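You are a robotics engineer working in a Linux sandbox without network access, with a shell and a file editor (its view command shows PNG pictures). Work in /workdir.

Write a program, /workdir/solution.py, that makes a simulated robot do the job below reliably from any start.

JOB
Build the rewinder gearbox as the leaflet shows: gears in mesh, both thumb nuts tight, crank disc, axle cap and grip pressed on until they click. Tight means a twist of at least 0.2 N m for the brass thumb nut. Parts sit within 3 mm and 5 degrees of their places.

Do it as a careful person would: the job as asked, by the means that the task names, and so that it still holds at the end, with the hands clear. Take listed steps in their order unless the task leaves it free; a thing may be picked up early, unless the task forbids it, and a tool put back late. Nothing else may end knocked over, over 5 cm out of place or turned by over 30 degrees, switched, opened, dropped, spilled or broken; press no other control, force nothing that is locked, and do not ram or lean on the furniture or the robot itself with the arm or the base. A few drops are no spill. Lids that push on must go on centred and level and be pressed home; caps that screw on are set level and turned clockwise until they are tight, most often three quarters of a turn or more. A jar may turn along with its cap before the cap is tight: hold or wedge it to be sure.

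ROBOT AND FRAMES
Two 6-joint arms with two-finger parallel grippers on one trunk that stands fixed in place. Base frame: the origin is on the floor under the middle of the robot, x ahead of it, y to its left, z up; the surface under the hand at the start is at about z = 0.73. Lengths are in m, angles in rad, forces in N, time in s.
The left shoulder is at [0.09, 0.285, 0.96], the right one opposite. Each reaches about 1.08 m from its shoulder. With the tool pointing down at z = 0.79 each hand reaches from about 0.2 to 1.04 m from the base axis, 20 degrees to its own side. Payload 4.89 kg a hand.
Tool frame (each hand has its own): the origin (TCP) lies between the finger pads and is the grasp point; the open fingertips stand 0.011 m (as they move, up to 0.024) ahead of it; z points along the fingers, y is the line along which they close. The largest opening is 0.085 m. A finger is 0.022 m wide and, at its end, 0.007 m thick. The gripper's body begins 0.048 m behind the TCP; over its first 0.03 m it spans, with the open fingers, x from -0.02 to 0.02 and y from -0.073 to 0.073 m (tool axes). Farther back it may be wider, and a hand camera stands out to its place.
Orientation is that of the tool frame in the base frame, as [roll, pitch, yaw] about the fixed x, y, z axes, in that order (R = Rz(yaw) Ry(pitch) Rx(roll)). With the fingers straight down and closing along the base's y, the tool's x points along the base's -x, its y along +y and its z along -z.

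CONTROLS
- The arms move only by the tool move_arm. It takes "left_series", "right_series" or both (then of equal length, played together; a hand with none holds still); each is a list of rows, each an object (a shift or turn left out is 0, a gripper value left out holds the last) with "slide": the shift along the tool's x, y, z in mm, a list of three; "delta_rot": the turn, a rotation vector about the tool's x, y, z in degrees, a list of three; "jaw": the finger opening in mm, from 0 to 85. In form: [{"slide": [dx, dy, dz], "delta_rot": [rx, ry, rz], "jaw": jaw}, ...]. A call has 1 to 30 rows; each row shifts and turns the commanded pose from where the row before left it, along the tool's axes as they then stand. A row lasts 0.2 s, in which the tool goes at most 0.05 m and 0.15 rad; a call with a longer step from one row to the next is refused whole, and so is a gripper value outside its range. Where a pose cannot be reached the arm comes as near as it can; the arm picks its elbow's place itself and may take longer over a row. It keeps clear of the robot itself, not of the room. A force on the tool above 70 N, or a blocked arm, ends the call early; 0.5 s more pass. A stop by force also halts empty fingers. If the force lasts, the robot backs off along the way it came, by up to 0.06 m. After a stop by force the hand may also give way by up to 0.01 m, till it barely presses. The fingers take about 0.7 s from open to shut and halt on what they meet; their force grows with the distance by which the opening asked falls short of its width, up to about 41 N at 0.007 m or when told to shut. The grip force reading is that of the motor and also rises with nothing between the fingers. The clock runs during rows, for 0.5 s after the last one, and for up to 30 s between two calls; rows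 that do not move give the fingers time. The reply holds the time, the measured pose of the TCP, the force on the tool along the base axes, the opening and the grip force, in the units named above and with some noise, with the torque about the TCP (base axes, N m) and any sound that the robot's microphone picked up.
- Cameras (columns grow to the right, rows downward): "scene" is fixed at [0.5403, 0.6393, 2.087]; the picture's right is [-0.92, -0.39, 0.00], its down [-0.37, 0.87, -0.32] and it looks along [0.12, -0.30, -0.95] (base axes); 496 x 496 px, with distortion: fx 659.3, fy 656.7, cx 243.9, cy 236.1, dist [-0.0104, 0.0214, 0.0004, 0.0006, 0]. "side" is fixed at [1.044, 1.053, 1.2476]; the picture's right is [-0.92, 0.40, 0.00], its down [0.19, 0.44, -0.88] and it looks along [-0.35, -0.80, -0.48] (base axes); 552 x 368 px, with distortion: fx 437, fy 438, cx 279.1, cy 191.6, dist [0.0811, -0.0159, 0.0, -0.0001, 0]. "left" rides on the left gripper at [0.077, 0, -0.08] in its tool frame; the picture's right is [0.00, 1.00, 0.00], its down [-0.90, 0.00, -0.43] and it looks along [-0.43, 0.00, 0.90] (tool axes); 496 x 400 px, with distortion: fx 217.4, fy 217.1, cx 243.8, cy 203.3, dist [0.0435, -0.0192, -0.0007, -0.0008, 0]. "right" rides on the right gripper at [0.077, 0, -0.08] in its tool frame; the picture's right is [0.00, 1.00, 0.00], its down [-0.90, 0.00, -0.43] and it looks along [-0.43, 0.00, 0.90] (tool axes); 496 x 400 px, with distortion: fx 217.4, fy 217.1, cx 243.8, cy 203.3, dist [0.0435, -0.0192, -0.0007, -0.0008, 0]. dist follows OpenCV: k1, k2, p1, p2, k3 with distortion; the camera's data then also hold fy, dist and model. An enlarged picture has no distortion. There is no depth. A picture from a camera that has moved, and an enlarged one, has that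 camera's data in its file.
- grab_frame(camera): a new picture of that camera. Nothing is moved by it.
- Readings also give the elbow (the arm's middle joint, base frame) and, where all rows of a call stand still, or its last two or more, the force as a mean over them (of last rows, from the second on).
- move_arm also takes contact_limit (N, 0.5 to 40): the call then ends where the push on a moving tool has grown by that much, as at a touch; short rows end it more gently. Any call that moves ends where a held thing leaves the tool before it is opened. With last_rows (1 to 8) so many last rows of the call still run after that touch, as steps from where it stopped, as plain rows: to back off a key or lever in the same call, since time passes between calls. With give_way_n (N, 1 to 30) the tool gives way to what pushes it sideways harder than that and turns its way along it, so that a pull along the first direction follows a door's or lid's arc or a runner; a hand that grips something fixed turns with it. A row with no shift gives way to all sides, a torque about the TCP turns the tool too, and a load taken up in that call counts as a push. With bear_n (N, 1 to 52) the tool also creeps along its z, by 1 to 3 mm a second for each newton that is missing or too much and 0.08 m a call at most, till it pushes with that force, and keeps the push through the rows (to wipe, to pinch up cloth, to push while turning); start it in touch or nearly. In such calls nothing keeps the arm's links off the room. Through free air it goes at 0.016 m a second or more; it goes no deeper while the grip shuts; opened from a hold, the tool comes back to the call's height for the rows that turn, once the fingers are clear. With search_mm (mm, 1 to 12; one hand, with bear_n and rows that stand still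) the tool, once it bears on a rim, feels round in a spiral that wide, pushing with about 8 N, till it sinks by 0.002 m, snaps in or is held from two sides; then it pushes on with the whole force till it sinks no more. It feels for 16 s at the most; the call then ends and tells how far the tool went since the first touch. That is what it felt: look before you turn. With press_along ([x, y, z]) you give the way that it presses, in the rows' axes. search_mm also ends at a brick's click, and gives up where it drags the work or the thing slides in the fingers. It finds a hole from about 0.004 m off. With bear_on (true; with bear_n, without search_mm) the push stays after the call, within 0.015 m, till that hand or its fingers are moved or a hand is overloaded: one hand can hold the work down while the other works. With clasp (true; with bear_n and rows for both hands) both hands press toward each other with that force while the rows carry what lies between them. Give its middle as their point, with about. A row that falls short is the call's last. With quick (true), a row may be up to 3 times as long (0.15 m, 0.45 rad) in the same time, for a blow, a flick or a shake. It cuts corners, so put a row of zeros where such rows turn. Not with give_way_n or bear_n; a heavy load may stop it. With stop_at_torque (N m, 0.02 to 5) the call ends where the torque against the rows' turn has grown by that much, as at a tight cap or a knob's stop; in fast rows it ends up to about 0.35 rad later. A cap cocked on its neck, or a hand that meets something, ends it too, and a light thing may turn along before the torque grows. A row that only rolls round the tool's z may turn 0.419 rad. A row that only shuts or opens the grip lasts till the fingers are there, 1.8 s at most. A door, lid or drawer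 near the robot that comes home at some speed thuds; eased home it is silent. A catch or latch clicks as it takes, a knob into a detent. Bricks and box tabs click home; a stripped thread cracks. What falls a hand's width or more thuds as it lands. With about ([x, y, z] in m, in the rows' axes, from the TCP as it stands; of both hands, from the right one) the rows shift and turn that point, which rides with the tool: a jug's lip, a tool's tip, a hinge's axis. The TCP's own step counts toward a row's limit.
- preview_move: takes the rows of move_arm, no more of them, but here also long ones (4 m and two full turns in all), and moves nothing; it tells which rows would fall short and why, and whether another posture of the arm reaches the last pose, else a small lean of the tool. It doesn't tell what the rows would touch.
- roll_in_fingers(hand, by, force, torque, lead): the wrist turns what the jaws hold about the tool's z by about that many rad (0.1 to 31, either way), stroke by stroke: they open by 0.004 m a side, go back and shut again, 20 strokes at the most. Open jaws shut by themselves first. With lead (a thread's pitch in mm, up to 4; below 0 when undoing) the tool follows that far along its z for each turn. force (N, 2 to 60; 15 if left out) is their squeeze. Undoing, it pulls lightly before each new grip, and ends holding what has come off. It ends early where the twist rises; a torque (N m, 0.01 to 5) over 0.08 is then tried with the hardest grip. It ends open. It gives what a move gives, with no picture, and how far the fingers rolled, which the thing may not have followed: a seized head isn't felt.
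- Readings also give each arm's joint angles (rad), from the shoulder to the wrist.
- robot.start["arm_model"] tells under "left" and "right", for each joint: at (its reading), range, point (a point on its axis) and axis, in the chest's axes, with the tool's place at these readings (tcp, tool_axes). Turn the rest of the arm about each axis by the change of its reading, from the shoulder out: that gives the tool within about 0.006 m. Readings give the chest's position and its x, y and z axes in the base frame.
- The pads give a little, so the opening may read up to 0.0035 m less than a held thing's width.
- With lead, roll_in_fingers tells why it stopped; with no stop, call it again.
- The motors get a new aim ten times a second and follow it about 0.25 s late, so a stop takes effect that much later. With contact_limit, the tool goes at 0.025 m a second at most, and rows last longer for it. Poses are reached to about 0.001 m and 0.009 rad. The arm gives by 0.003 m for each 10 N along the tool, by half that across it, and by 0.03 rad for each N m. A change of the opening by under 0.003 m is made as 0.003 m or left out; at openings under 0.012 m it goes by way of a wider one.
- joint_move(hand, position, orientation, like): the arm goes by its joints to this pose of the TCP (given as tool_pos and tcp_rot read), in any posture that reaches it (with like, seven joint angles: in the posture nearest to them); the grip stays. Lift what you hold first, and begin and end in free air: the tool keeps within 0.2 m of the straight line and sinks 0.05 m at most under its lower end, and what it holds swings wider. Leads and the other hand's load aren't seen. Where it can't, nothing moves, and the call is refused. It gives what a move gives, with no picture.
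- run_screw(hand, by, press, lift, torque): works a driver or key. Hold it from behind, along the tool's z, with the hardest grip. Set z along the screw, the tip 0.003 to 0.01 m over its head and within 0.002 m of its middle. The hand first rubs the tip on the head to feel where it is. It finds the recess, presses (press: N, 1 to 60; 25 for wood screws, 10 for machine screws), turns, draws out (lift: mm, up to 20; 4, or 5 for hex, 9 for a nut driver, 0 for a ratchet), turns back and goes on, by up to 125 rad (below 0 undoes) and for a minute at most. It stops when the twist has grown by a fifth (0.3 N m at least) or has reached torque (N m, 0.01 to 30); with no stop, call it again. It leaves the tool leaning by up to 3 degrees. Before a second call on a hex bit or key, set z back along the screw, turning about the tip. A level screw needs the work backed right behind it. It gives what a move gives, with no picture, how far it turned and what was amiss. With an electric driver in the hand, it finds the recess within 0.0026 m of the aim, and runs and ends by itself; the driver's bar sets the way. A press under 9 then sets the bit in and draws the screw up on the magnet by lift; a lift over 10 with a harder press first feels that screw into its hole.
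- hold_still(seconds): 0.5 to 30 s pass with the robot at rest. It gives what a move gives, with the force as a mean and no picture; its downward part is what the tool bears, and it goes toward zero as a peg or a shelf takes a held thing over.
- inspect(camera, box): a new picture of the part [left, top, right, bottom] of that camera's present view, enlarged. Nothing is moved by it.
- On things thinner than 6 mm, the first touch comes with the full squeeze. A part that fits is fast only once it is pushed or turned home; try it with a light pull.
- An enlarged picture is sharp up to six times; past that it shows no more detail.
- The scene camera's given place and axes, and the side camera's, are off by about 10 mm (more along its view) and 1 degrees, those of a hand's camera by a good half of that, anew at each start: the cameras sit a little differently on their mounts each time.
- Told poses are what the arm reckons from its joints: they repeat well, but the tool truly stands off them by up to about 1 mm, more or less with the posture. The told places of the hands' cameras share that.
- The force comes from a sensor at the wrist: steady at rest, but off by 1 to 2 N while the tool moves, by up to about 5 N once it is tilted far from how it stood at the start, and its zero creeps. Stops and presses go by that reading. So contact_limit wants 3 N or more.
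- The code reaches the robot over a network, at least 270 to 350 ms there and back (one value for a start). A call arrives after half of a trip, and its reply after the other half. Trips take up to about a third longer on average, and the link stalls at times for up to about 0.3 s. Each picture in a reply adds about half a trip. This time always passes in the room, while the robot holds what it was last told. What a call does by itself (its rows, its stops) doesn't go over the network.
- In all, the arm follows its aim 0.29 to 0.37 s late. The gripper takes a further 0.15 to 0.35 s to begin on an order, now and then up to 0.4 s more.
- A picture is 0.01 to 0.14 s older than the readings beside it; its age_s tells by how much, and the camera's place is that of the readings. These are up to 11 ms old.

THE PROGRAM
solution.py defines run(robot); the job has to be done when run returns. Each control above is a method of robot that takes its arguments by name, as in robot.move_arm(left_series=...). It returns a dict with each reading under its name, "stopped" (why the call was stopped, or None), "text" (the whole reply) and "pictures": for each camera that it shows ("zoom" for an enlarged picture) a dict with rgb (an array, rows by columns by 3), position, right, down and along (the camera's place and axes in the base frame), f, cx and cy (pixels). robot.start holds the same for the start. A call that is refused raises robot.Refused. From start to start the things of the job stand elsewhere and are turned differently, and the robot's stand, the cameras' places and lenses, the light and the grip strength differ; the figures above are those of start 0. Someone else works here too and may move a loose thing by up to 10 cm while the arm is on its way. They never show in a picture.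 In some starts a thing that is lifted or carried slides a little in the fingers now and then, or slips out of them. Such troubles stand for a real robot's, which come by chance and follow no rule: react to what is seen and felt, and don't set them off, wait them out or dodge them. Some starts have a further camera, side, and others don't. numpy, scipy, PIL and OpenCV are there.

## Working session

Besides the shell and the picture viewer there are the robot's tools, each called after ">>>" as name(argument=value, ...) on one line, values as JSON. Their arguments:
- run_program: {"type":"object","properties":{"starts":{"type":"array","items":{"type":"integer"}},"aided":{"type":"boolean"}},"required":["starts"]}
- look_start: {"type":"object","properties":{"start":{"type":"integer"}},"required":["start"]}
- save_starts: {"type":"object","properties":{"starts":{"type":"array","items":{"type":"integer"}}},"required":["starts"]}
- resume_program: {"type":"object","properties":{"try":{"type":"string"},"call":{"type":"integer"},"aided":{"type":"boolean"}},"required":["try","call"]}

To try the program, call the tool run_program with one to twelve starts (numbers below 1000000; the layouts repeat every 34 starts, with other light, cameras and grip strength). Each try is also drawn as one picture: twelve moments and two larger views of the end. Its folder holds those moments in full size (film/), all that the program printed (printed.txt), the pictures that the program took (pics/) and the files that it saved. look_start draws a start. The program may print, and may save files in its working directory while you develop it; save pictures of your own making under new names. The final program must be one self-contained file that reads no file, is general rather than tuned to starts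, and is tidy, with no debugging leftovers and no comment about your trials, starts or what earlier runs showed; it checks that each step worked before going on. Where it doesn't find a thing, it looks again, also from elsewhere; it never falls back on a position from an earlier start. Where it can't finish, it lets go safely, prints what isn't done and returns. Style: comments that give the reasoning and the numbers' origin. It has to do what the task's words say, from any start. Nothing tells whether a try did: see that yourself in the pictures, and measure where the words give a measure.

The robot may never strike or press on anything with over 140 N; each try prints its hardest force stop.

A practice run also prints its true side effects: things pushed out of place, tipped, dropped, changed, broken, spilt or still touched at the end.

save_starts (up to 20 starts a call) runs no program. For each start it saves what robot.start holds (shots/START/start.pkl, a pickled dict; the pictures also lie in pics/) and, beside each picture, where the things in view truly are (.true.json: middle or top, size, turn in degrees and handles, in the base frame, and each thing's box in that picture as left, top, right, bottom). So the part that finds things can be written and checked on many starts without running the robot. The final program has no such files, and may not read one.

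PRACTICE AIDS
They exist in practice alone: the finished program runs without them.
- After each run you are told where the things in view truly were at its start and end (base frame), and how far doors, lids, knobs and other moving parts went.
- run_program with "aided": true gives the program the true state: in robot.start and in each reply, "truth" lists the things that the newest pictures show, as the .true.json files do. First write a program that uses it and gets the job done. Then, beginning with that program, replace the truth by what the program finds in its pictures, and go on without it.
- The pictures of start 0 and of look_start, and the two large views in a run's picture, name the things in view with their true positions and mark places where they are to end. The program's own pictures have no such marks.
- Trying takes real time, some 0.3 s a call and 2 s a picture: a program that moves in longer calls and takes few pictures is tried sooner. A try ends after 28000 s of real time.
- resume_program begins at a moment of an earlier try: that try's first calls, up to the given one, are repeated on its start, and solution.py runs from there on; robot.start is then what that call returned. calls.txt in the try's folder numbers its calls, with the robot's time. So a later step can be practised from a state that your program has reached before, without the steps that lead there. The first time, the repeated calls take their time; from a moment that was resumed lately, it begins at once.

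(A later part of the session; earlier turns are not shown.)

```bash
cd /workdir && sed -n 137,215p runs/033_start83/log.txt | cut -c1-200; for s in 71 79; do echo == $s; grep -n -A45 "STEP 9 " runs/033_start$s/log.txt | cut -c1-200 | grep -v "travel"; done
```

```text
332 659s === STEP 9 bridge state332
335 666s   feel 40.0 left 0.0 dF [-0.5  0.1  0.2]
337 670s pick bridge True 0.89 shift [ 0.3  -0.07 -0.12] tilt 0 lean 0 w 28.0/28.0 [ 0.11 -0.   20.16]
341 673s   base True 0.82 3 [-0.21  0.2  -0.47] [0.   0.01 0.07]
342 673s   load 0.79 [ 0.15 -0.01 20.18] axis [-0.13 -0.02] at [ 0.16 -0.31 86.99] yaw -0.38
344 676s   load 0.81 [ 0.14  0.01 20.18] axis [-0.12 -0.01] at [-0.06 -0.47 82.9 ] yaw 0.10
346 678s   load 0.81 [ 0.11  0.04 20.15] axis [-0.12 -0.01] at [ 0.07  0.32 78.99] yaw 0.12
348 684s   feel 29.5 left 6.5 dF [0.2 0.2 0.3]
349 687s lift 0 lower bridge 0.2
351 692s   feel 35.6 left 0.0 dF [ 0.6  0.1 -0.7]
356 695s   base True 0.49 3 [ 0.07 -0.33 -0.6 ] [-0.05  0.01  0.08]
357 695s seat bridge True 0.71/0.78 [0.06 0.11 2.25] tilt 0.8
357 695s TROUBLE in step the bridge is not on its seat
359 701s recovered, load False
363 702s   base True 0.52 3 [-0.74  0.09 -0.36] [-0.04  0.09 -0.06]
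364 702s seat bridge True 0.70/0.79 [0.08 0.21 2.42] tilt 0.7
367 710s   feel 40.1 left 0.0 dF [-0.2 -0.3  0.1]
369 715s   feel 34.8 left 0.0 dF [ 0.5  0.1 -0.8]
369 715s pick bridge True 0.76 shift [ 0.01 -0.38 -0.13] tilt 1 lean 0 w 28.0/28.0 [ 0.57  0.   20.49]
374 718s   base True 0.77 3 [ 0.08 -0.04 -0.32] [-0.    0.01  0.01]
375 718s   load 0.72 [ 1.37 -0.01 21.1 ] axis [ 0.31 -0.  ] at [ 0.64 -0.01 86.42] yaw -0.20
377 721s   load 0.77 [ 1.42 -0.04 21.15] axis [ 0.42 -0.  ] at [-0.01  0.08 83.07] yaw 0.29
379 723s   load 0.77 [ 1.44  0.01 21.16] axis [ 0.44 -0.01] at [-0.28  0.12 79.06] yaw -0.21
381 728s   feel 29.5 left 9.0 dF [0.  0.5 0.4]
384 752s    ~ move_arm {'bear_n': 8, 'search_mm': 1.5} None ['the left tool went since the first touch: [0.0003, 0.0002, -0.0003]']
385 769s    ~ move_arm {'bear_n': 8, 'search_mm': 1.5} None ['the left tool went since the first touch: [-0.0001, -0.0006, -0.0001]']
386 772s lift 0 lower bridge 1.6
388 777s   feel 33.6 left 0.0 dF [ 0.   0.  -0.4]
393 780s   base True 0.51 3 [-0.83  0.11  0.04] [-0.05  0.07 -0.02]
394 780s seat bridge True 0.72/0.86 [0.05 0.13 1.77] tilt 0.6
394 780s TROUBLE in step the bridge is not on its seat
396 786s recovered, load False
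400 787s   base True 0.51 3 [-0.11 -0.13 -0.21] [-0.05  0.08 -0.01]
401 787s seat bridge True 0.71/0.82 [0.06 0.15 1.92] tilt 0.6
404 796s   feel 40.3 left 0.0 dF [ 0.5 -0.3 -0.2]
406 800s   feel 35.3 left 0.0 dF [ 0.3  0.  -0.8]
406 800s pick bridge True 0.81 shift [-1.14 -1.45  0.11] tilt 1 lean 0 w 28.0/28.0 [ 0.12 -0.   19.96]
410 802s   base True 0.77 3 [ 0.28 -0.02 -0.03] [-0.    0.    0.02]
411 802s   load 0.80 [ 0.01  0.04 19.9 ] axis [0.31 0.02] at [-1.08 -0.46 86.92] yaw 0.01
413 805s   load 0.80 [ 0.02  0.02 19.91] axis [0.25 0.01] at [ 0.45  0.39 82.79] yaw -0.03
415 807s   load 0.83 [ 0.01  0.04 19.9 ] axis [0.27 0.02] at [ 0.49  0.45 78.61] yaw -0.03
417 813s   feel 29.5 left 2.0 dF [ 0.2 -0.4  0.4]
417 813s lift 0 lower bridge 1.5
419 817s   feel 34.6 left 0.0 dF [ 0.3 -0.4 -0.3]
423 819s   base True 0.48 3 [0.04 0.45 0.19] [-0.03  0.03 -0.01]
424 819s seat bridge True 0.74/0.84 [ 0.04 -0.08  1.49] tilt 0.1
424 819s === STEP 10 thumb nut state424
427 829s   feel 39.9 left 0.0 dF [-0.1 -0.3 -0.3]
429 832s pick thumb nut True 0.78 shift [ 0.56 -0.3  -0.03] tilt 0 lean 0 w 24.5/24.8 [-0.6   0.   26.95]
433 839s   base True 0.63 3 [ 0.91 -0.32  0.66] [0.15 0.03 0.02]
434 839s   load 0.88 [-0.5   0.29 26.94] axis [-0.94  0.08] at [-104.8     0.31   78.37] 
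436 842s   load 0.87 [-0.5   0.3  26.94] axis [-0.93  0.07] at [-104.13    0.1    74.95] 
438 844s   load 0.86 [-0.5   0.3  26.94] axis [-0.93  0.06] at [-104.2     0.07   70.55] 
440 848s   feel 15.5 left 7.4 dF [ 0.2  0.2 -1.8]
440 848s lift 0 lower thumb nut 0.9
441 857s    ~ roll_in_fingers {'hand': 'left', 'by': 3.141592653589793, 'lead': 1.0, 'torque': 0.2} None ['fingers rolled: 3.142', 'strokes: 2']
443 865s   feel 19.0 left 0.0 dF [ 0.  -0.7  0.2]
446 867s   base True 0.64 2 [-0.47 -0.29 -0.18] [ 0.04 -0.03 -0.16]
447 867s seat thumb nut True 0.79/0.90 [-0.02  0.02  7.15] tilt 0.4
450 870s   base True 0.62 2 [0.4  0.09 0.18] [0.15 0.   0.17]
452 875s   feel 15.0 left 0.0 dF [-0.3 -0.1  0. ]
453 943s    ~ roll_in_fingers {'hand': 'left', 'by': 31, 'lead': 1.0, 'torque': 0.30000000000000004} None ['fingers rolled: 18.85', 'strokes: 7']
458 955s   borne 0.03
459 1037s    ~ roll_in_fingers {'hand': 'left', 'by': 31, 'lead': 1.0, 'torque': 0.30000000000000004} the twist at the wrist rose to the torque asked for ['fingers rolled: 16.808', 'strokes: 9']
471 1053s   borne 0.36
472 1055s   feel 22.1 left 0.0 dF [-0.2 -0.5 -0.6]
475 1057s   base True 0.71 2 [-0.6  -0.65  1.03] [-0.03  0.04  0.05]
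476 1057s seat thumb nut True 0.81/0.88 [0.18 0.17 0.9 ] tilt 0.7
476 1057s === STEP 11 thumb nut state476
479 1066s   feel 39.9 left 0.0 dF [0.6 0.2 0.1]
481 1069s pick thumb nut True 0.78 shift [-0.01  0.14  0.06] tilt 0 lean 0 w 24.5/24.5 [ 0.   -0.   26.93]
485 1072s   base True 0.70 3 [0.62 0.48 0.51] [ 0.05 -0.08 -0.04]
486 1072s   load 0.86 [ 0.03  0.19 26.86] axis [-1.08  0.14] at [103.36  -0.74  78.64] 
488 1076s   load 0.86 [ 0.05  0.23 26.87] axis [-1.1   0.13] at [103.37   0.24  75.54] 
490 1078s   load 0.86 [ 0.04  0.21 26.87] axis [-1.07  0.18] at [103.64   0.22  70.25] 
492 1082s   feel 15.5 left 6.6 dF [-0.2 -0.1  0.5]
492 1082s lift 0 lower thumb nut 0.1
493 1091s    ~ roll_in_fingers {'hand': 'left', 'by': 3.141592653589793, 'lead': 1.0, 'torque': 0.2} None ['fingers rolled: 3.142', 'strokes: 2']
495 1099s   feel 20.2 left 0.0 dF [ 0.1 -0.5 -0.1]
== 71
144:355 748s === STEP 9 bridge state355
145-358 756s   feel 40.0 left 0.0 dF [ 0.4 -0.3  1. ]
146-360 760s pick bridge True 0.83 shift [ 0.16 -0.2  -0.02] tilt 0 lean 0 w 28.0/28.1 [-0.12 -0.   20.33]
147-364 763s   base True 0.74 3 [-0.08  0.11 -0.56] [0.   0.04 0.06]
148-365 763s   load 0.77 [ 0.06  0.1  20.48] axis [-0.07  0.02] at [ 0.51 -0.37 87.66] yaw 0.32
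149-367 767s   load 0.73 [ 0.05  0.1  20.47] axis [-0.18  0.02] at [-0.29 -0.22 82.79] yaw -0.18
150-369 769s   load 0.76 [-0.01  0.12 20.42] axis [-0.21  0.03] at [-0.08 -0.35 78.95] yaw -0.19
151-371 774s   feel 29.5 left 15.0 dF [ 0.   0.  -0.8]
152-372 781s    ~ move_arm {'bear_n': 5, 'search_mm': 4} stopped in row 2 (left hand): it sank and bears again, or is held from two sides; the commanded pose is now the measured one ['the left tool we
153-372 781s lift 0 lower bridge 0.3
154-374 785s   feel 35.7 left 0.0 dF [-0.1 -0.4 -0.2]
155-378 787s   base True 0.49 3 [0.02 0.06 0.  ] [-0.07  0.03 -0.04]
156-379 787s seat bridge True 0.66/0.80 [0.06 0.13 1.19] tilt 0.6
157-379 787s TROUBLE in step the bridge is not on its seat
158-381 793s recovered, load False
159-385 795s   base True 0.48 3 [-0.07  0.2  -0.25] [-0.04  0.03 -0.17]
160-386 795s seat bridge True 0.67/0.84 [ 0.04 -0.02  1.24] tilt 0.6
161-386 795s === STEP 10 thumb nut state386
162-389 804s   feel 40.1 left 0.0 dF [-0.9 -0.5  0.5]
163-391 808s pick thumb nut True 0.79 shift [ 0.11 -0.22 -0.08] tilt 0 lean 0 w 24.5/24.8 [-0.07 -0.   28.41]
164-394 813s   base True 0.74 2 [ 0.01 -0.07  0.27] [-0.02  0.01  0.08]
165-395 813s   load 0.81 [-0.02  0.26 28.39] axis [-0.74 -0.09] at [-103.62   -1.14   79.26] 
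166-397 816s   load 0.80 [-0.    0.27 28.4 ] axis [-0.77 -0.1 ] at [-104.08    0.13   74.87] 
167-399 818s   load 0.79 [-0.02  0.28 28.39] axis [-0.71 -0.11] at [-104.31    0.04   70.58] 
168-401 822s   feel 15.5 left 7.3 dF [0.8 0.1 0.7]
169-401 822s lift 0 lower thumb nut 0.8
170-402 831s    ~ roll_in_fingers {'hand': 'left', 'by': 3.141592653589793, 'lead': 1.0, 'torque': 0.2} None ['fingers rolled: 3.142', 'strokes: 2']
171-404 839s   feel 17.9 left 0.0 dF [ 0.3  0.2 -0.2]
172-407 841s   base True 0.68 2 [-0.17 -0.06 -0.01] [-0.1   0.01  0.  ]
173-408 841s seat thumb nut True 0.85/0.87 [ 0.05 -0.06  6.12] tilt 0.7
174-411 844s   base True 0.74 2 [0.11 0.15 0.01] [-0.03  0.01  0.01]
175-413 849s   feel 14.9 left 0.0 dF [ 0.7  0.5 -0.4]
176-414 916s    ~ roll_in_fingers {'hand': 'left', 'by': 31, 'lead': 1.0, 'torque': 0.30000000000000004} None ['fingers rolled: 19.024', 'strokes: 7']
177-419 927s   borne 0.03
178-420 1000s    ~ roll_in_fingers {'hand': 'left', 'by': 31, 'lead': 1.0, 'torque': 0.30000000000000004} the twist at the wrist rose to the torque asked for ['fingers rolled: 14.748', 'strokes: 8']
179-432 1017s   borne 0.37
180-433 1020s   feel 22.2 left 0.0 dF [ 0.2 -0.4 -0.7]
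181-436 1021s   base True 0.67 2 [ 0.1   0.02 -0.1 ] [ 0.1  -0.01 -0.06]
182-437 1021s seat thumb nut True 0.83/0.88 [-0.06 -0.2   0.65] tilt 0.7
183-437 1021s === STEP 11 thumb nut state437
184-440 1030s   feel 40.0 left 0.0 dF [-0.3  0.   0.1]
185-442 1034s pick thumb nut True 0.77 shift [ 0.28  0.16 -0.03] tilt 0 lean 0 w 24.5/24.8 [-1.16 -0.   28.08]
186-446 1037s   base True 0.68 3 [ 0.06 -0.33  0.67] [-0.04 -0.09  0.06]
187-447 1037s   load 0.85 [-1.08  0.25 28.1 ] axis [-0.32  0.3 ] at [104.27  -0.14  78.45] 
188-449 1040s   load 0.86 [-1.08  0.25 28.11] axis [-0.29  0.32] at [103.28  -0.44  75.35] 
189-451 1042s   load 0.86 [-1.06  0.24 28.11] axis [-0.34  0.33] at [103.4   -0.35  70.13] 
== 79
147:355 753s === STEP 9 bridge state355
148-359 766s   feel 40.1 left 0.0 dF [-0.3 -0.3 -0.1]
149-361 770s pick bridge True 0.76 shift [0.68 0.3  0.31] tilt 0 lean 0 w 28.0/28.2 [ 0.23  0.   20.72]
150-365 777s   base True 0.66 3 [0.56 0.13 0.22] [-0.    0.01  0.14]
151-366 777s   load 0.73 [-0.29 -0.11 20.3 ] axis [-0.24  0.06] at [-0.3   0.05 86.97] yaw -0.32
152-368 780s   load 0.73 [-0.27 -0.03 20.31] axis [-0.19  0.06] at [-0.26  0.15 83.56] yaw 0.19
153-370 782s   load 0.72 [-0.23 -0.09 20.35] axis [-0.19  0.06] at [ 0.28 -0.48 79.02] yaw 0.19
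154-372 788s   feel 29.5 left 8.2 dF [-0.8 -0.1  0.7]
155-375 811s    ~ move_arm {'bear_n': 8, 'search_mm': 1.5} None ['the left tool went since the first touch: [0.0004, 0.0, -0.0003]']
156-376 828s    ~ move_arm {'bear_n': 8, 'search_mm': 1.5} None ['the left tool went since the first touch: [-0.0006, -0.0003, -0.0004]']
157-376 828s lift 0 lower bridge 1.1
158-378 833s   feel 35.1 left 0.0 dF [-0.7  0.2 -0.2]
159-383 836s   base True 0.53 3 [ 0.39  0.19 -0.68] [ 0.03  0.02 -0.02]
160-384 836s seat bridge True 0.70/0.75 [-0.02  0.17  2.81] tilt 0.8
161-384 836s TROUBLE in step the bridge is not on its seat
162-386 843s recovered, load False
163-390 844s   base False 0.53 3 [ 2.18 -0.63 -1.11] [ 0.02 -0.01  0.02]
164-394 849s   base True 0.56 3 [1.29 0.06 0.13] [ 0.   -0.   -0.08]
165-396 852s seat bridge True 0.70/0.73 [-0.09 -0.05  2.97] tilt 1.2
166-399 858s   feel 40.0 left 0.0 dF [ 0.6 -0.7  0.6]
167-401 863s   feel 34.3 left 0.0 dF [-0.2  0.6 -1.1]
168-401 863s pick bridge True 0.73 shift [-0.87 -0.84  0.04] tilt 1 lean 0 w 28.0/28.2 [ 0.06  0.   20.2 ]
169-405 864s   base True 0.65 3 [-0.88 -0.11  0.24] [-0.    0.02  0.16]
170-406 864s   load 0.66 [ 0.52 -0.06 20.62] axis [0.91 0.01] at [ 0.3   0.5  85.65] yaw -0.56
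171-408 868s   load 0.65 [ 0.47 -0.04 20.58] axis [ 0.85 -0.01] at [-0.52  0.   83.61] yaw -0.07
172-410 870s   load 0.66 [ 0.46 -0.07 20.57] axis [0.89 0.05] at [ 0.9  -0.13 78.52] yaw 0.45
173-412 876s   feel 29.5 left 2.5 dF [-0.6  0.2  0.4]
174-415 900s    ~ move_arm {'bear_n': 8, 'search_mm': 1.5} None ['the left tool went since the first touch: [-0.0001, -0.0001, -0.0004]']
175-416 917s    ~ move_arm {'bear_n': 8, 'search_mm': 1.5} None ['the left tool went since the first touch: [-0.002, 0.0017, -0.0002]']
176-416 917s lift 0 lower bridge 1.3
177-418 922s   feel 34.0 left 0.0 dF [-0.7 -0.2  0.4]
178-423 925s   base False 0.53 3 [ 1.09  1.62 -1.45] [ 0.01 -0.02 -2.1 ]
179-427 929s   base False 0.55 3 [-0.19  2.17  0.03] [ 0.04  0.03 -2.14]
180-430 934s   base False 0.37 2 [-0.99  2.97  0.87] [-0.06 -0.03 -2.84]
181-449 941s AFAR
182-454 961s   base True 0.47 3 [-0.48 -0.15  0.58] [-0.03  0.03  0.04]
183-456 965s seat bridge True 0.85/0.78 [ 0.05 -0.02  1.18] tilt 0.2
184-456 965s === STEP 10 thumb nut state456
185-460 975s   feel 39.8 left 0.0 dF [ 0.5 -0.2 -0.1]
186-462 979s pick thumb nut True 0.79 shift [0.32 0.08 0.05] tilt 0 lean 0 w 24.5/25.0 [ 0.13  0.   27.1 ]
187-463 982s    ~ move_arm {} stopped in row 10 (left hand): the held thing left the tool; the commanded pose is now the measured one []
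188-463 982s go failed [648.22 290.86 847.36] [ 0.  0. -1.] off [-27.42  24.74  -8.76] [ 0.32  0.44 -3.  ] stretch 0.504 roll 0.52 in -0.00
190-465 985s recovered, load False
191-469 987s   base True 0.60 3 [0.23 0.28 1.18] [ 0.01  0.01 -0.22]
192-474 991s   base True 0.78 3 [ 0.12 -0.26 -0.01] [-0.08 -0.12  0.28]
```

View /workdir/runs/033_start83/ov/0357_seat.jpg

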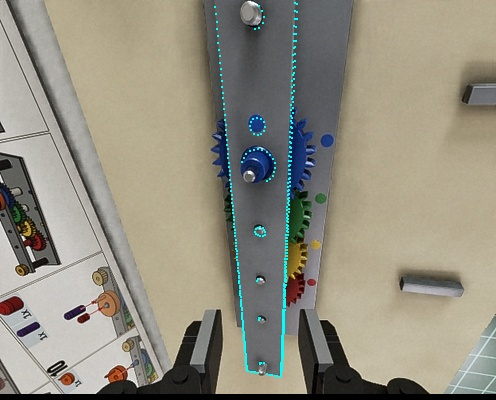

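```bash
cd /workdir && for d in runs/03[013]_start*; do echo -n "$d: "; grep -h -E "lower bridge|seat bridge|seat thumb nut" $d/log.txt | sed -E 's/^[0-9]+ [0-9]+s //; s/lift 0 lower bridge/L/; s/seat bridge True [0-9.\/]+ \[ *[-0-9.]+ +[-0-9.]+ +([-0-9.]+) *\] tilt/B \1 t/; s/seat thumb nut True [0-9.\/]+ \[ *[-0-9.]+ +[-0-9.]+ +([-0-9.]+) *\] tilt.*/N \1/' | tr '\n' '|'; echo; done
```

```text
runs/030_start10: L 0.2|B -0.11 t 0.6|N 6.3|N 0.73|N 5.78|N 0.22|
runs/030_start12: L -0.5|B 0.91 t 0.6|N 6.7|N 1.16|N 5.56|N -0.39|
runs/030_start18: L -0.4|B -0.27 t 0.4|N 6.08|N 0.8|seat thumb nut False 0.18/0.00 [ 0.05 -0.    0.2 ] tilt 0.1|N 5.49|N -0.12|
runs/030_start19: L 0.9|B -0.28 t 0.4|N 6.54|N 0.91|N 5.69|N 0.25|
runs/030_start2: L 1.2|B 0.7 t 0.1|N 5.17|N -0.39|seat thumb nut False 0.08/0.00 [-0.   -0.01  3.36] tilt 0.1|N 6.71|N 0.39|
runs/030_start21: L 0.6|B 0.03 t 0.4|N 6.54|N 0.81|N 5.62|N -0.38|
runs/030_start22: L 0.6|B 1. t 0.1|N 6.04|N 0.11|N 5.54|N -0.1|
runs/030_start23: L 1.3|B 0.08 t 0.2|N 5.28|N 0.11|N 6.06|N 0.52|
runs/030_start26: L 0.6|B -0.11 t 0.3|N 6.21|N 0.94|N 5.46|N -0.33|
runs/030_start27: seat bridge False 0.19/0.06 [ 0.04 -0.03  1.7 ] tilt 0.4|L 0.5|B -0.03 t 0.1|N 6.09|N 0.91|N 5.51|N -0.29|
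runs/030_start4: L 0.1|B 0.63 t 1.0|N 5.81|N 1.|N 5.5|N -0.35|
runs/030_start7: L 0.4|B -0.4 t 0.3|N 5.9|N 0.51|N 5.54|N 0.26|
runs/031_start35: 
runs/031_start47: 
runs/031_start48: L 0.7|B 0.28 t 0.4|N 5.62|N 0.62|N 5.34|N -0.3|
runs/031_start49: L 0.4|B 0.62 t 0.3|N 6.85|N 1.88|N 5.96|N 0.64|
runs/031_start51: L -0.3|B 0.02 t 0.3|N 6.15|N 1.11|N 5.66|N 0.22|
runs/031_start59: L 0.5|B 0.17 t 0.7|N 5.84|N 0.7|N 5.58|N 0.|
runs/031_start62: L -0.1|B 1.38 t 0.5|N 5.84|N 0.17|N 5.57|N -0.27|
runs/031_start63: L 1.0|B 0.7 t 0.3|N 5.83|N 0.9|N 5.49|N 0.07|
runs/031_start64: L 0.8|B -0.04 t 0.2|N 6.09|N 0.67|N 5.39|N -0.18|
runs/031_start65: L 0.4|B 1.41 t 0.4|N 6.72|N 0.38|N 5.44|N -0.26|
runs/031_start66: L 0.9|B -0.23 t 0.3|N 6.14|N 1.31|N 5.52|N 0.01|
runs/031_start67: L 0.3|B -0.21 t 0.3|N 6.44|N 0.61|N 5.75|N -0.24|
runs/033_start35: L 0.4|B 0.1 t 0.2|N 5.77|N 0.5|N 5.75|N 0.36|
runs/033_start47: L 0.1|B -1.04 t 0.7|N 6.21|N 1.35|N 5.45|N -0.19|
runs/033_start70: L 1.3|B 0.83 t 0.3|N 5.36|N -0.19|N 5.45|N -0.26|
runs/033_start71: L 0.3|B 1.19 t 0.6|B 1.24 t 0.6|N 6.12|N 0.65|N 5.67|N -0.02|
runs/033_start74: L -0.4|B 0.24 t 0.2|N 6.15|N 0.9|N 5.5|N -0.44|
runs/033_start77: L 1.1|B 0.55 t 0.5|N 5.5|N 0.03|N 5.39|N -0.41|
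runs/033_start79: L 1.1|B 2.81 t 0.8|B 2.97 t 1.2|L 1.3|B 1.18 t 0.2|seat thumb nut False 0.06/0.00 [-0.   -0.01 -0.37] tilt 0.1|N 5.59|N 0.12|N 5.64|N -0.06|
runs/033_start82: L 0.8|B -0.1 t 0.2|N 5.68|N 0.32|N 5.81|N 0.28|
runs/033_start83: L 0.2|B 2.25 t 0.8|B 2.42 t 0.7|L 1.6|B 1.77 t 0.6|B 1.92 t 0.6|L 1.5|B 1.49 t 0.1|N 7.15|N 0.9|N 5.41|N 0.4|
runs/033_start84: L 1.1|B 0.19 t 0.3|N 5.67|N 0.26|N 5.63|N -0.17|
runs/033_start88: L 1.9|B 1.36 t 0.4|N 5.34|N -0.07|N 6.23|N 0.38|
runs/033_start91: L 1.0|B -0.08 t 0.8|N 5.84|N 0.52|N 6.59|N 1.27|
```

```bash
cd /workdir && cat src/40_arm.py; sed -n 1,140p src/50_bench.py
```

```text
# ---------------------------------------------------------------------------
# The arm: its reach, the room that the hand takes, and its moves
# ---------------------------------------------------------------------------

class Trouble(Exception):
    """A move or a look did not work out; the caller looks again and makes a new try."""


SHOULDER = np.array([0.06, 0.42, 0.96])   # the left arm's first axis (arm_model), at chest height
DOWNWARD = np.diag([-1.0, 1, -1])         # fingers down, the hand's camera toward the base's -x
OPEN = 85 * MM
STRETCH = 0.812                           # a little under the 0.817 m of the straight arm


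def pointing(heading, tilt=(0, 0, 0)):
    """Tool axes: pointing down with the camera opposite to heading, then tilted (rotation vector)."""
    return turn(tilt) @ turn(UP * heading) @ DOWNWARD


def tilt_and_heading(R):
    tilt = swing(-UP, R[:, 2])
    return turn_vector(tilt), bearing(-(tilt.T @ R)[:, 0])


class Posture:
    """The left arm's wrist for a tool pose. The three link lengths are those of arm_model."""

    def __init__(self, tool):
        self.wrist = tool.p - 0.242 * tool.axis
        out = self.wrist - SHOULDER
        self.azimuth = bearing(out) + np.arcsin(min(0.134 / np.hypot(*out[:2]), 1))
        across = level(self.azimuth + np.pi / 2)
        link = unit(np.cross(tool.axis, across))
        self.bend = self.wrist - 0.1 * link
        self.forearm = self.bend + 0.134 * across
        self.stretch = np.linalg.norm(self.forearm - SHOULDER)
        self.roll = np.arctan2(np.cross(link, tool.R[:, 0]) @ tool.axis, -tool.R[:, 0] @ link)
        self.inward = -tool.axis @ level(self.azimuth)

    def possible(self, spare=0.0):
        """The last joint turns 3.05 rad either way."""
        return (0.24 + spare < self.stretch < STRETCH - spare and abs(self.roll) < 2.9 - 20 * spare
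                and self.inward < 0.6)


def blend(start, end, step, turn_step):
    """Poses after start up to end, on a straight line, turning the way the wrist allows."""
    (tilt0, heading0), (tilt1, heading1) = tilt_and_heading(start.R), tilt_and_heading(end.R)
    a, b = Posture(start), Posture(end)
    allowed = b.roll - a.roll + b.azimuth - a.azimuth
    sweep = allowed + wrap(heading1 - heading0 - allowed)
    count = max(np.linalg.norm(end.p - start.p) / step, (abs(sweep) + np.linalg.norm(tilt1 - tilt0)) / turn_step)
    return [Pose(start.p + s * (end.p - start.p), pointing(heading0 + s * sweep, tilt0 + s * (tilt1 - tilt0)))
            for s in np.linspace(0, 1, int(count) + 2)[1:]]


def fingertip(opening):
    """How far the tips stand ahead of the TCP: they swing on links 57 mm long."""
    return np.sqrt((57.15 * MM) ** 2 - (opening / 2 - 5.3 * MM) ** 2) - 32.4 * MM


@functools.lru_cache(maxsize=None)
def hand_shape(opening_mm):
    """Body, pads, their backs and the knuckles, in the tool's frame."""
    gap, tip = opening_mm / 2, fingertip(opening_mm * MM) / MM
    boxes = [(0, 0, 21, 73, -80, -48), (0, 0, 38, 42, -150, -80), (-45, 0, 13, 14, -122, -81)]
    for side in (-1, 1):
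        boxes += [(0, side * (gap + 3.6), 11, 3.6, tip - 37.5, tip),
                  (0, side * (gap + 10), 8, 3.5, tip - 45, tip - 5),
                  (0, side * (gap + 16), 20, 16, -48, tip - 36)]
    return Shape('black', boxes=boxes)


@functools.lru_cache(maxsize=None)
def hand_balls(opening_mm):
    """Centres and radii of balls that cover the hand: fine on the fingers, coarse farther back."""
    centres, radii = [], []
    camera_and_bracket = np.array([(86, 0, 19, 16, -116, -77), (52, 0, 18, 12, -125, -95)]) * MM
    for x, y, a, b, z0, z1 in [*hand_shape(opening_mm).boxes, *camera_and_bracket]:
        step = 3.7 * MM if a < 12 * MM else 9 * MM if z1 > -0.079 else 16 * MM
        low, high = np.array([x - a, y - b, z0]), np.array([x + a, y + b, z1])
        axes = [np.linspace(p, q, int(np.ceil((q - p) / step)) + 1) for p, q in zip(low, high)]
        grid = np.array(np.meshgrid(*axes)).reshape(3, -1).T
        skin = grid[(np.isclose(grid, low) | np.isclose(grid, high)).any(axis=1)]
        centres.append(skin)
        radii.append(np.full(len(skin), 0.0 if a < 12 * MM else 0.4 * step))
    return np.vstack(centres), np.concatenate(radii)


def arm_balls(tool, opening):
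    """Balls (base frame) that cover the hand, the wrist and the end of the forearm."""
    centres, radii = hand_balls(round(opening / MM))
    at = Posture(tool)
    joints = [tool.p - 0.16 * tool.axis, at.wrist, at.bend, at.forearm, 0.7 * at.forearm + 0.3 * SHOULDER]
    links = np.vstack([np.linspace(a, b, 5) for a, b in zip(joints, joints[1:])])
    return np.vstack([tool(centres), links]), np.concatenate([radii, np.full(len(links), 0.062)])


class Arm:
    """Moves by poses. The controls take steps from the commanded pose, so that is kept as aim."""

    def __init__(self, robot, side):
        self.robot, self.side = robot, side
        self.heard = ''
        self.read(robot.start)
        self.aim = self.pose

    def read(self, reply):
        turned = Rotation.from_euler('xyz', reply[f'{self.side}_tcp_rot']).as_matrix()
        self.pose = Pose(reply[f'{self.side}_tool_pos'], turned)
        self.force = np.array(reply[f'{self.side}_wrist_force'])
        self.moment = np.array(reply[f'{self.side}_moment'])
        self.opening = reply[f'{self.side}_width']
        self.stopped = reply['stopped']
        self.heard += ''.join(line for line in reply['text'].splitlines() if line.startswith('heard'))

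    def play(self, path, jaw=None, **options):
        """One row for each pose. Returns whether all of them ran."""
        for first in range(0, len(path), 30):
            rows = []
            for pose in path[first:first + 30]:
                rows.append({'slide': (self.aim.local(pose.p) / MM).tolist(),
                             'delta_rot': (turn_vector(self.aim.R.T @ pose.R) / DEG).tolist()})
                self.aim = pose
            if jaw is not None:
                rows[0]['jaw'] = float(np.clip(jaw / MM, 0, 85))
            self.read(self.robot.move_arm(**{f'{self.side}_series': rows}, **options))
            if self.stopped or 'bear_n' in options:
                self.aim = self.pose
            if self.stopped:
                return False
        return True

    def move(self, *goals, jaw=None, step=0.04):
        """Through free air, by way of each goal. A row may be 0.05 m and 0.15 rad long."""
        path = []
        for goal in goals:
            # The arm lags its aim; a row at rest keeps it from cutting the corner.
            path += blend(path[-1] if path else self.aim, goal, step, 0.135) + [goal]
        if not self.play(path, jaw):
            raise Trouble(self.stopped)
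        # The arm is good to 1 mm and 0.009 rad. What the readings differ by beyond
        # that is an error of the kept aim; below it, it is mostly the joints' play.
        off, askew = self.pose.p - self.aim.p, turn_vector(self.pose.R @ self.aim.R.T)
        miss = max(np.linalg.norm(off) / (1.3 * MM), np.linalg.norm(askew) / 0.012)
        share = 1.0 if miss > 1 else 0.25
        self.aim = Pose(self.aim.p + share * off, turn(share * askew) @ self.aim.R)
        return miss

    def go(self, *goals, **how):
        """Like move, but makes sure that the last goal is reached."""
        if self.move(*goals, **how) > 1 and self.move(goals[-1], **how) > 1 and self.move(goals[-1], **how) > 2.5:
            raise Trouble('the arm does not get there')

    def feel(self, shift, limit, step=3 * MM):
        """Go straight by shift, or till the push has grown by limit. Returns the way left to go."""
        start, length = self.aim, np.linalg.norm(shift)
        path = [start.shifted(s * shift) for s in np.linspace(0, 1, int(length / step) + 2)[1:]]
        if self.play(path, contact_limit=limit):
            return 0.0
        if 'as much as was asked' not in self.stopped:
            raise Trouble(self.stopped)
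        # After a touch the commanded pose stays on the line, as far along as the tool got.
        gone = (self.pose.p - start.p) @ unit(shift)
        self.aim = start.shifted(gone * unit(shift))
        return max(length - gone, 0.01 * MM)

    def set_jaw(self, opening):
        self.play([self.aim], jaw=opening)

    def roll(self, by, lead, torque):
        """Turn what is between the fingers clockwise, by that angle or up to the torque. They end open."""
        self.read(self.robot.roll_in_fingers(hand=self.side, by=by, lead=lead, torque=torque))
        self.aim = self.pose

    def rest(self):
        self.read(self.robot.hold_still(seconds=1))
        self.aim = self.pose


# ---------------------------------------------------------------------------
# The bench: where everything is, and how much room that leaves the hand
# ---------------------------------------------------------------------------

class Thing:
    """A part at a pose. It is sure once it has been seen from close by."""

    def __init__(self, kind, pose, sure=True):
        self.kind, self.pose, self.sure = kind, pose, sure
        self.views = []           # the close views in which it was seen

    @property
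    def middle(self):
        return self.pose(self.kind.middle)

    @property
    def margin(self):
        """The room to leave: close views are good to 0.5 mm, the scene camera's to about 6 mm."""
        return (1.2 if self.sure else 12 if self.kind is LEAFLET else 6) * MM

    @property
    def tilt(self):
        return angle_between(self.pose.axis, UP)


class Bench:
    def __init__(self, board, base):
        self.board, self.base = Thing(BOARD, board), Thing(BASE, base)
        self.rests = []
        self.loose = []
        self.mounted = []

    @property
    def table(self):
        return self.board.pose.p[2]

    @property
    def top(self):
        return self.table + BOARD.height

    def things(self):
        leaflet = Thing(LEAFLET, self.board.pose @ LEAFLET_FOOT, sure=False)
        return [self.board, leaflet, self.base, *self.rests, *self.mounted, *self.loose]

    def near(self, point, distance):
        return [t for t in self.things() if t.kind.distance(t.pose.local(point)) < distance]

    def holds(self, points):
        """Whether all these points lie over the board."""
        return (np.abs(self.board.pose.local(points)[..., :2]) < BOARD.boxes[0, 2:4]).all()

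    def without(self, things):
        other = copy.copy(self)
        other.loose = [t for t in self.loose if t not in things]
        return other

    def built(self, kind):
        return next(t for t in [self.base, *self.mounted] if t.kind is kind)

    def gearbox(self):
        """The base with all that is mounted on it, as one shape. A gear's teeth may stand any way, so it is bulk."""
        drums, boxes, rings, bulk = [], [], [], []
        for thing in [self.base] + [t for t in self.mounted if t.sure]:
            kind, at = thing.kind, self.base.pose.inverse() @ thing.pose

            def placed(rows, heights):
                rows = rows.copy()
                rows[:, :2] = at(rows[:, :3] * (1, 1, 0))[:, :2]
                rows[:, -heights:] += at.p[2]
                return list(rows / MM)

            bulk += placed(kind.solids[0 if kind.teeth else len(kind.drums):], 2)
            if not kind.teeth:
                drums += placed(kind.drums, 2)
                boxes += placed(kind.boxes, 2)
                rings += placed(kind.rings, 1)
        return Shape(BASE.tint, drums, boxes, rings, bulk=bulk)

    def base_is_at(self, pose):
        for thing in self.mounted:
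            thing.pose = pose @ self.base.pose.inverse() @ thing.pose
        self.base.pose = pose

    def gaps(self, centres, radii=0.0, skip=(), floor=True, enough=20 * MM):
        """The room that each ball has beyond the things' margins, up to enough."""
        radii = np.broadcast_to(radii, centres.shape[:-1])
        gaps = np.full(radii.shape, enough)
        if floor:
            gaps = np.minimum(gaps, centres[..., 2] - radii - self.table - self.board.margin)
        for thing in self.things():
            if thing in skip or (thing is self.board and not floor):
                continue
            local = thing.pose.local(centres)
            reach = (radii + enough + thing.margin)[..., None]
            near = ((local > thing.kind.low - reach) & (local < thing.kind.high + reach)).all(axis=-1)
            if near.any():
                gaps[near] = np.minimum(gaps[near], thing.kind.distance(local[near]) - radii[near] - thing.margin)
        return gaps

    def room(self, tool, opening, **how):
        return self.gaps(*arm_balls(tool, opening), **how).min()

    def free_spots(self, skip=()):
        """Places on the board, the best first: roomy, near the base, and in reach from straight above."""
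        x, y = np.meshgrid(np.arange(-310, 311, 20), np.arange(-115, 86, 20))
        spots = self.board.pose(np.c_[x.ravel() * MM, y.ravel() * MM, np.full(x.size, BOARD.height)])
        out = np.linalg.norm((spots - SHOULDER)[:, :2], axis=1)
        spots = spots[(out > 0.42) & (out < 0.86)]
        room = self.gaps(spots + UP * 8 * MM, skip=skip, floor=False, enough=70 * MM)
        worth = room - 0.05 * np.linalg.norm(spots - self.base.middle, axis=1)
        return spots[np.argsort(-worth)]


# ---------------------------------------------------------------------------
# Planning: how to take a part, and where to set it down
# ---------------------------------------------------------------------------

BACK_OFF = 40 * MM                    # the last stretch to a part runs along the fingers
LEANS = (-56 * DEG, 36 * DEG)         # beyond these the hand's body, or its camera, meets the table


def backed(tool, distance):
    return tool.shifted(-distance * tool.axis)


def within_reach(tool):
    """The pose, drawn toward the shoulder as far as the arm needs."""
    for _ in range(3):
        tool = tool.shifted(max(Posture(tool).stretch - STRETCH + MM, 0) * level(bearing(SHOULDER - tool.p)))
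    return tool


def leaning(heading, lean):
    """Tool axes, turned about the closing line; a positive lean lowers the hand's camera."""
    return pointing(heading) @ turn(-EY * lean)


def finger_ends(opening, width):
```

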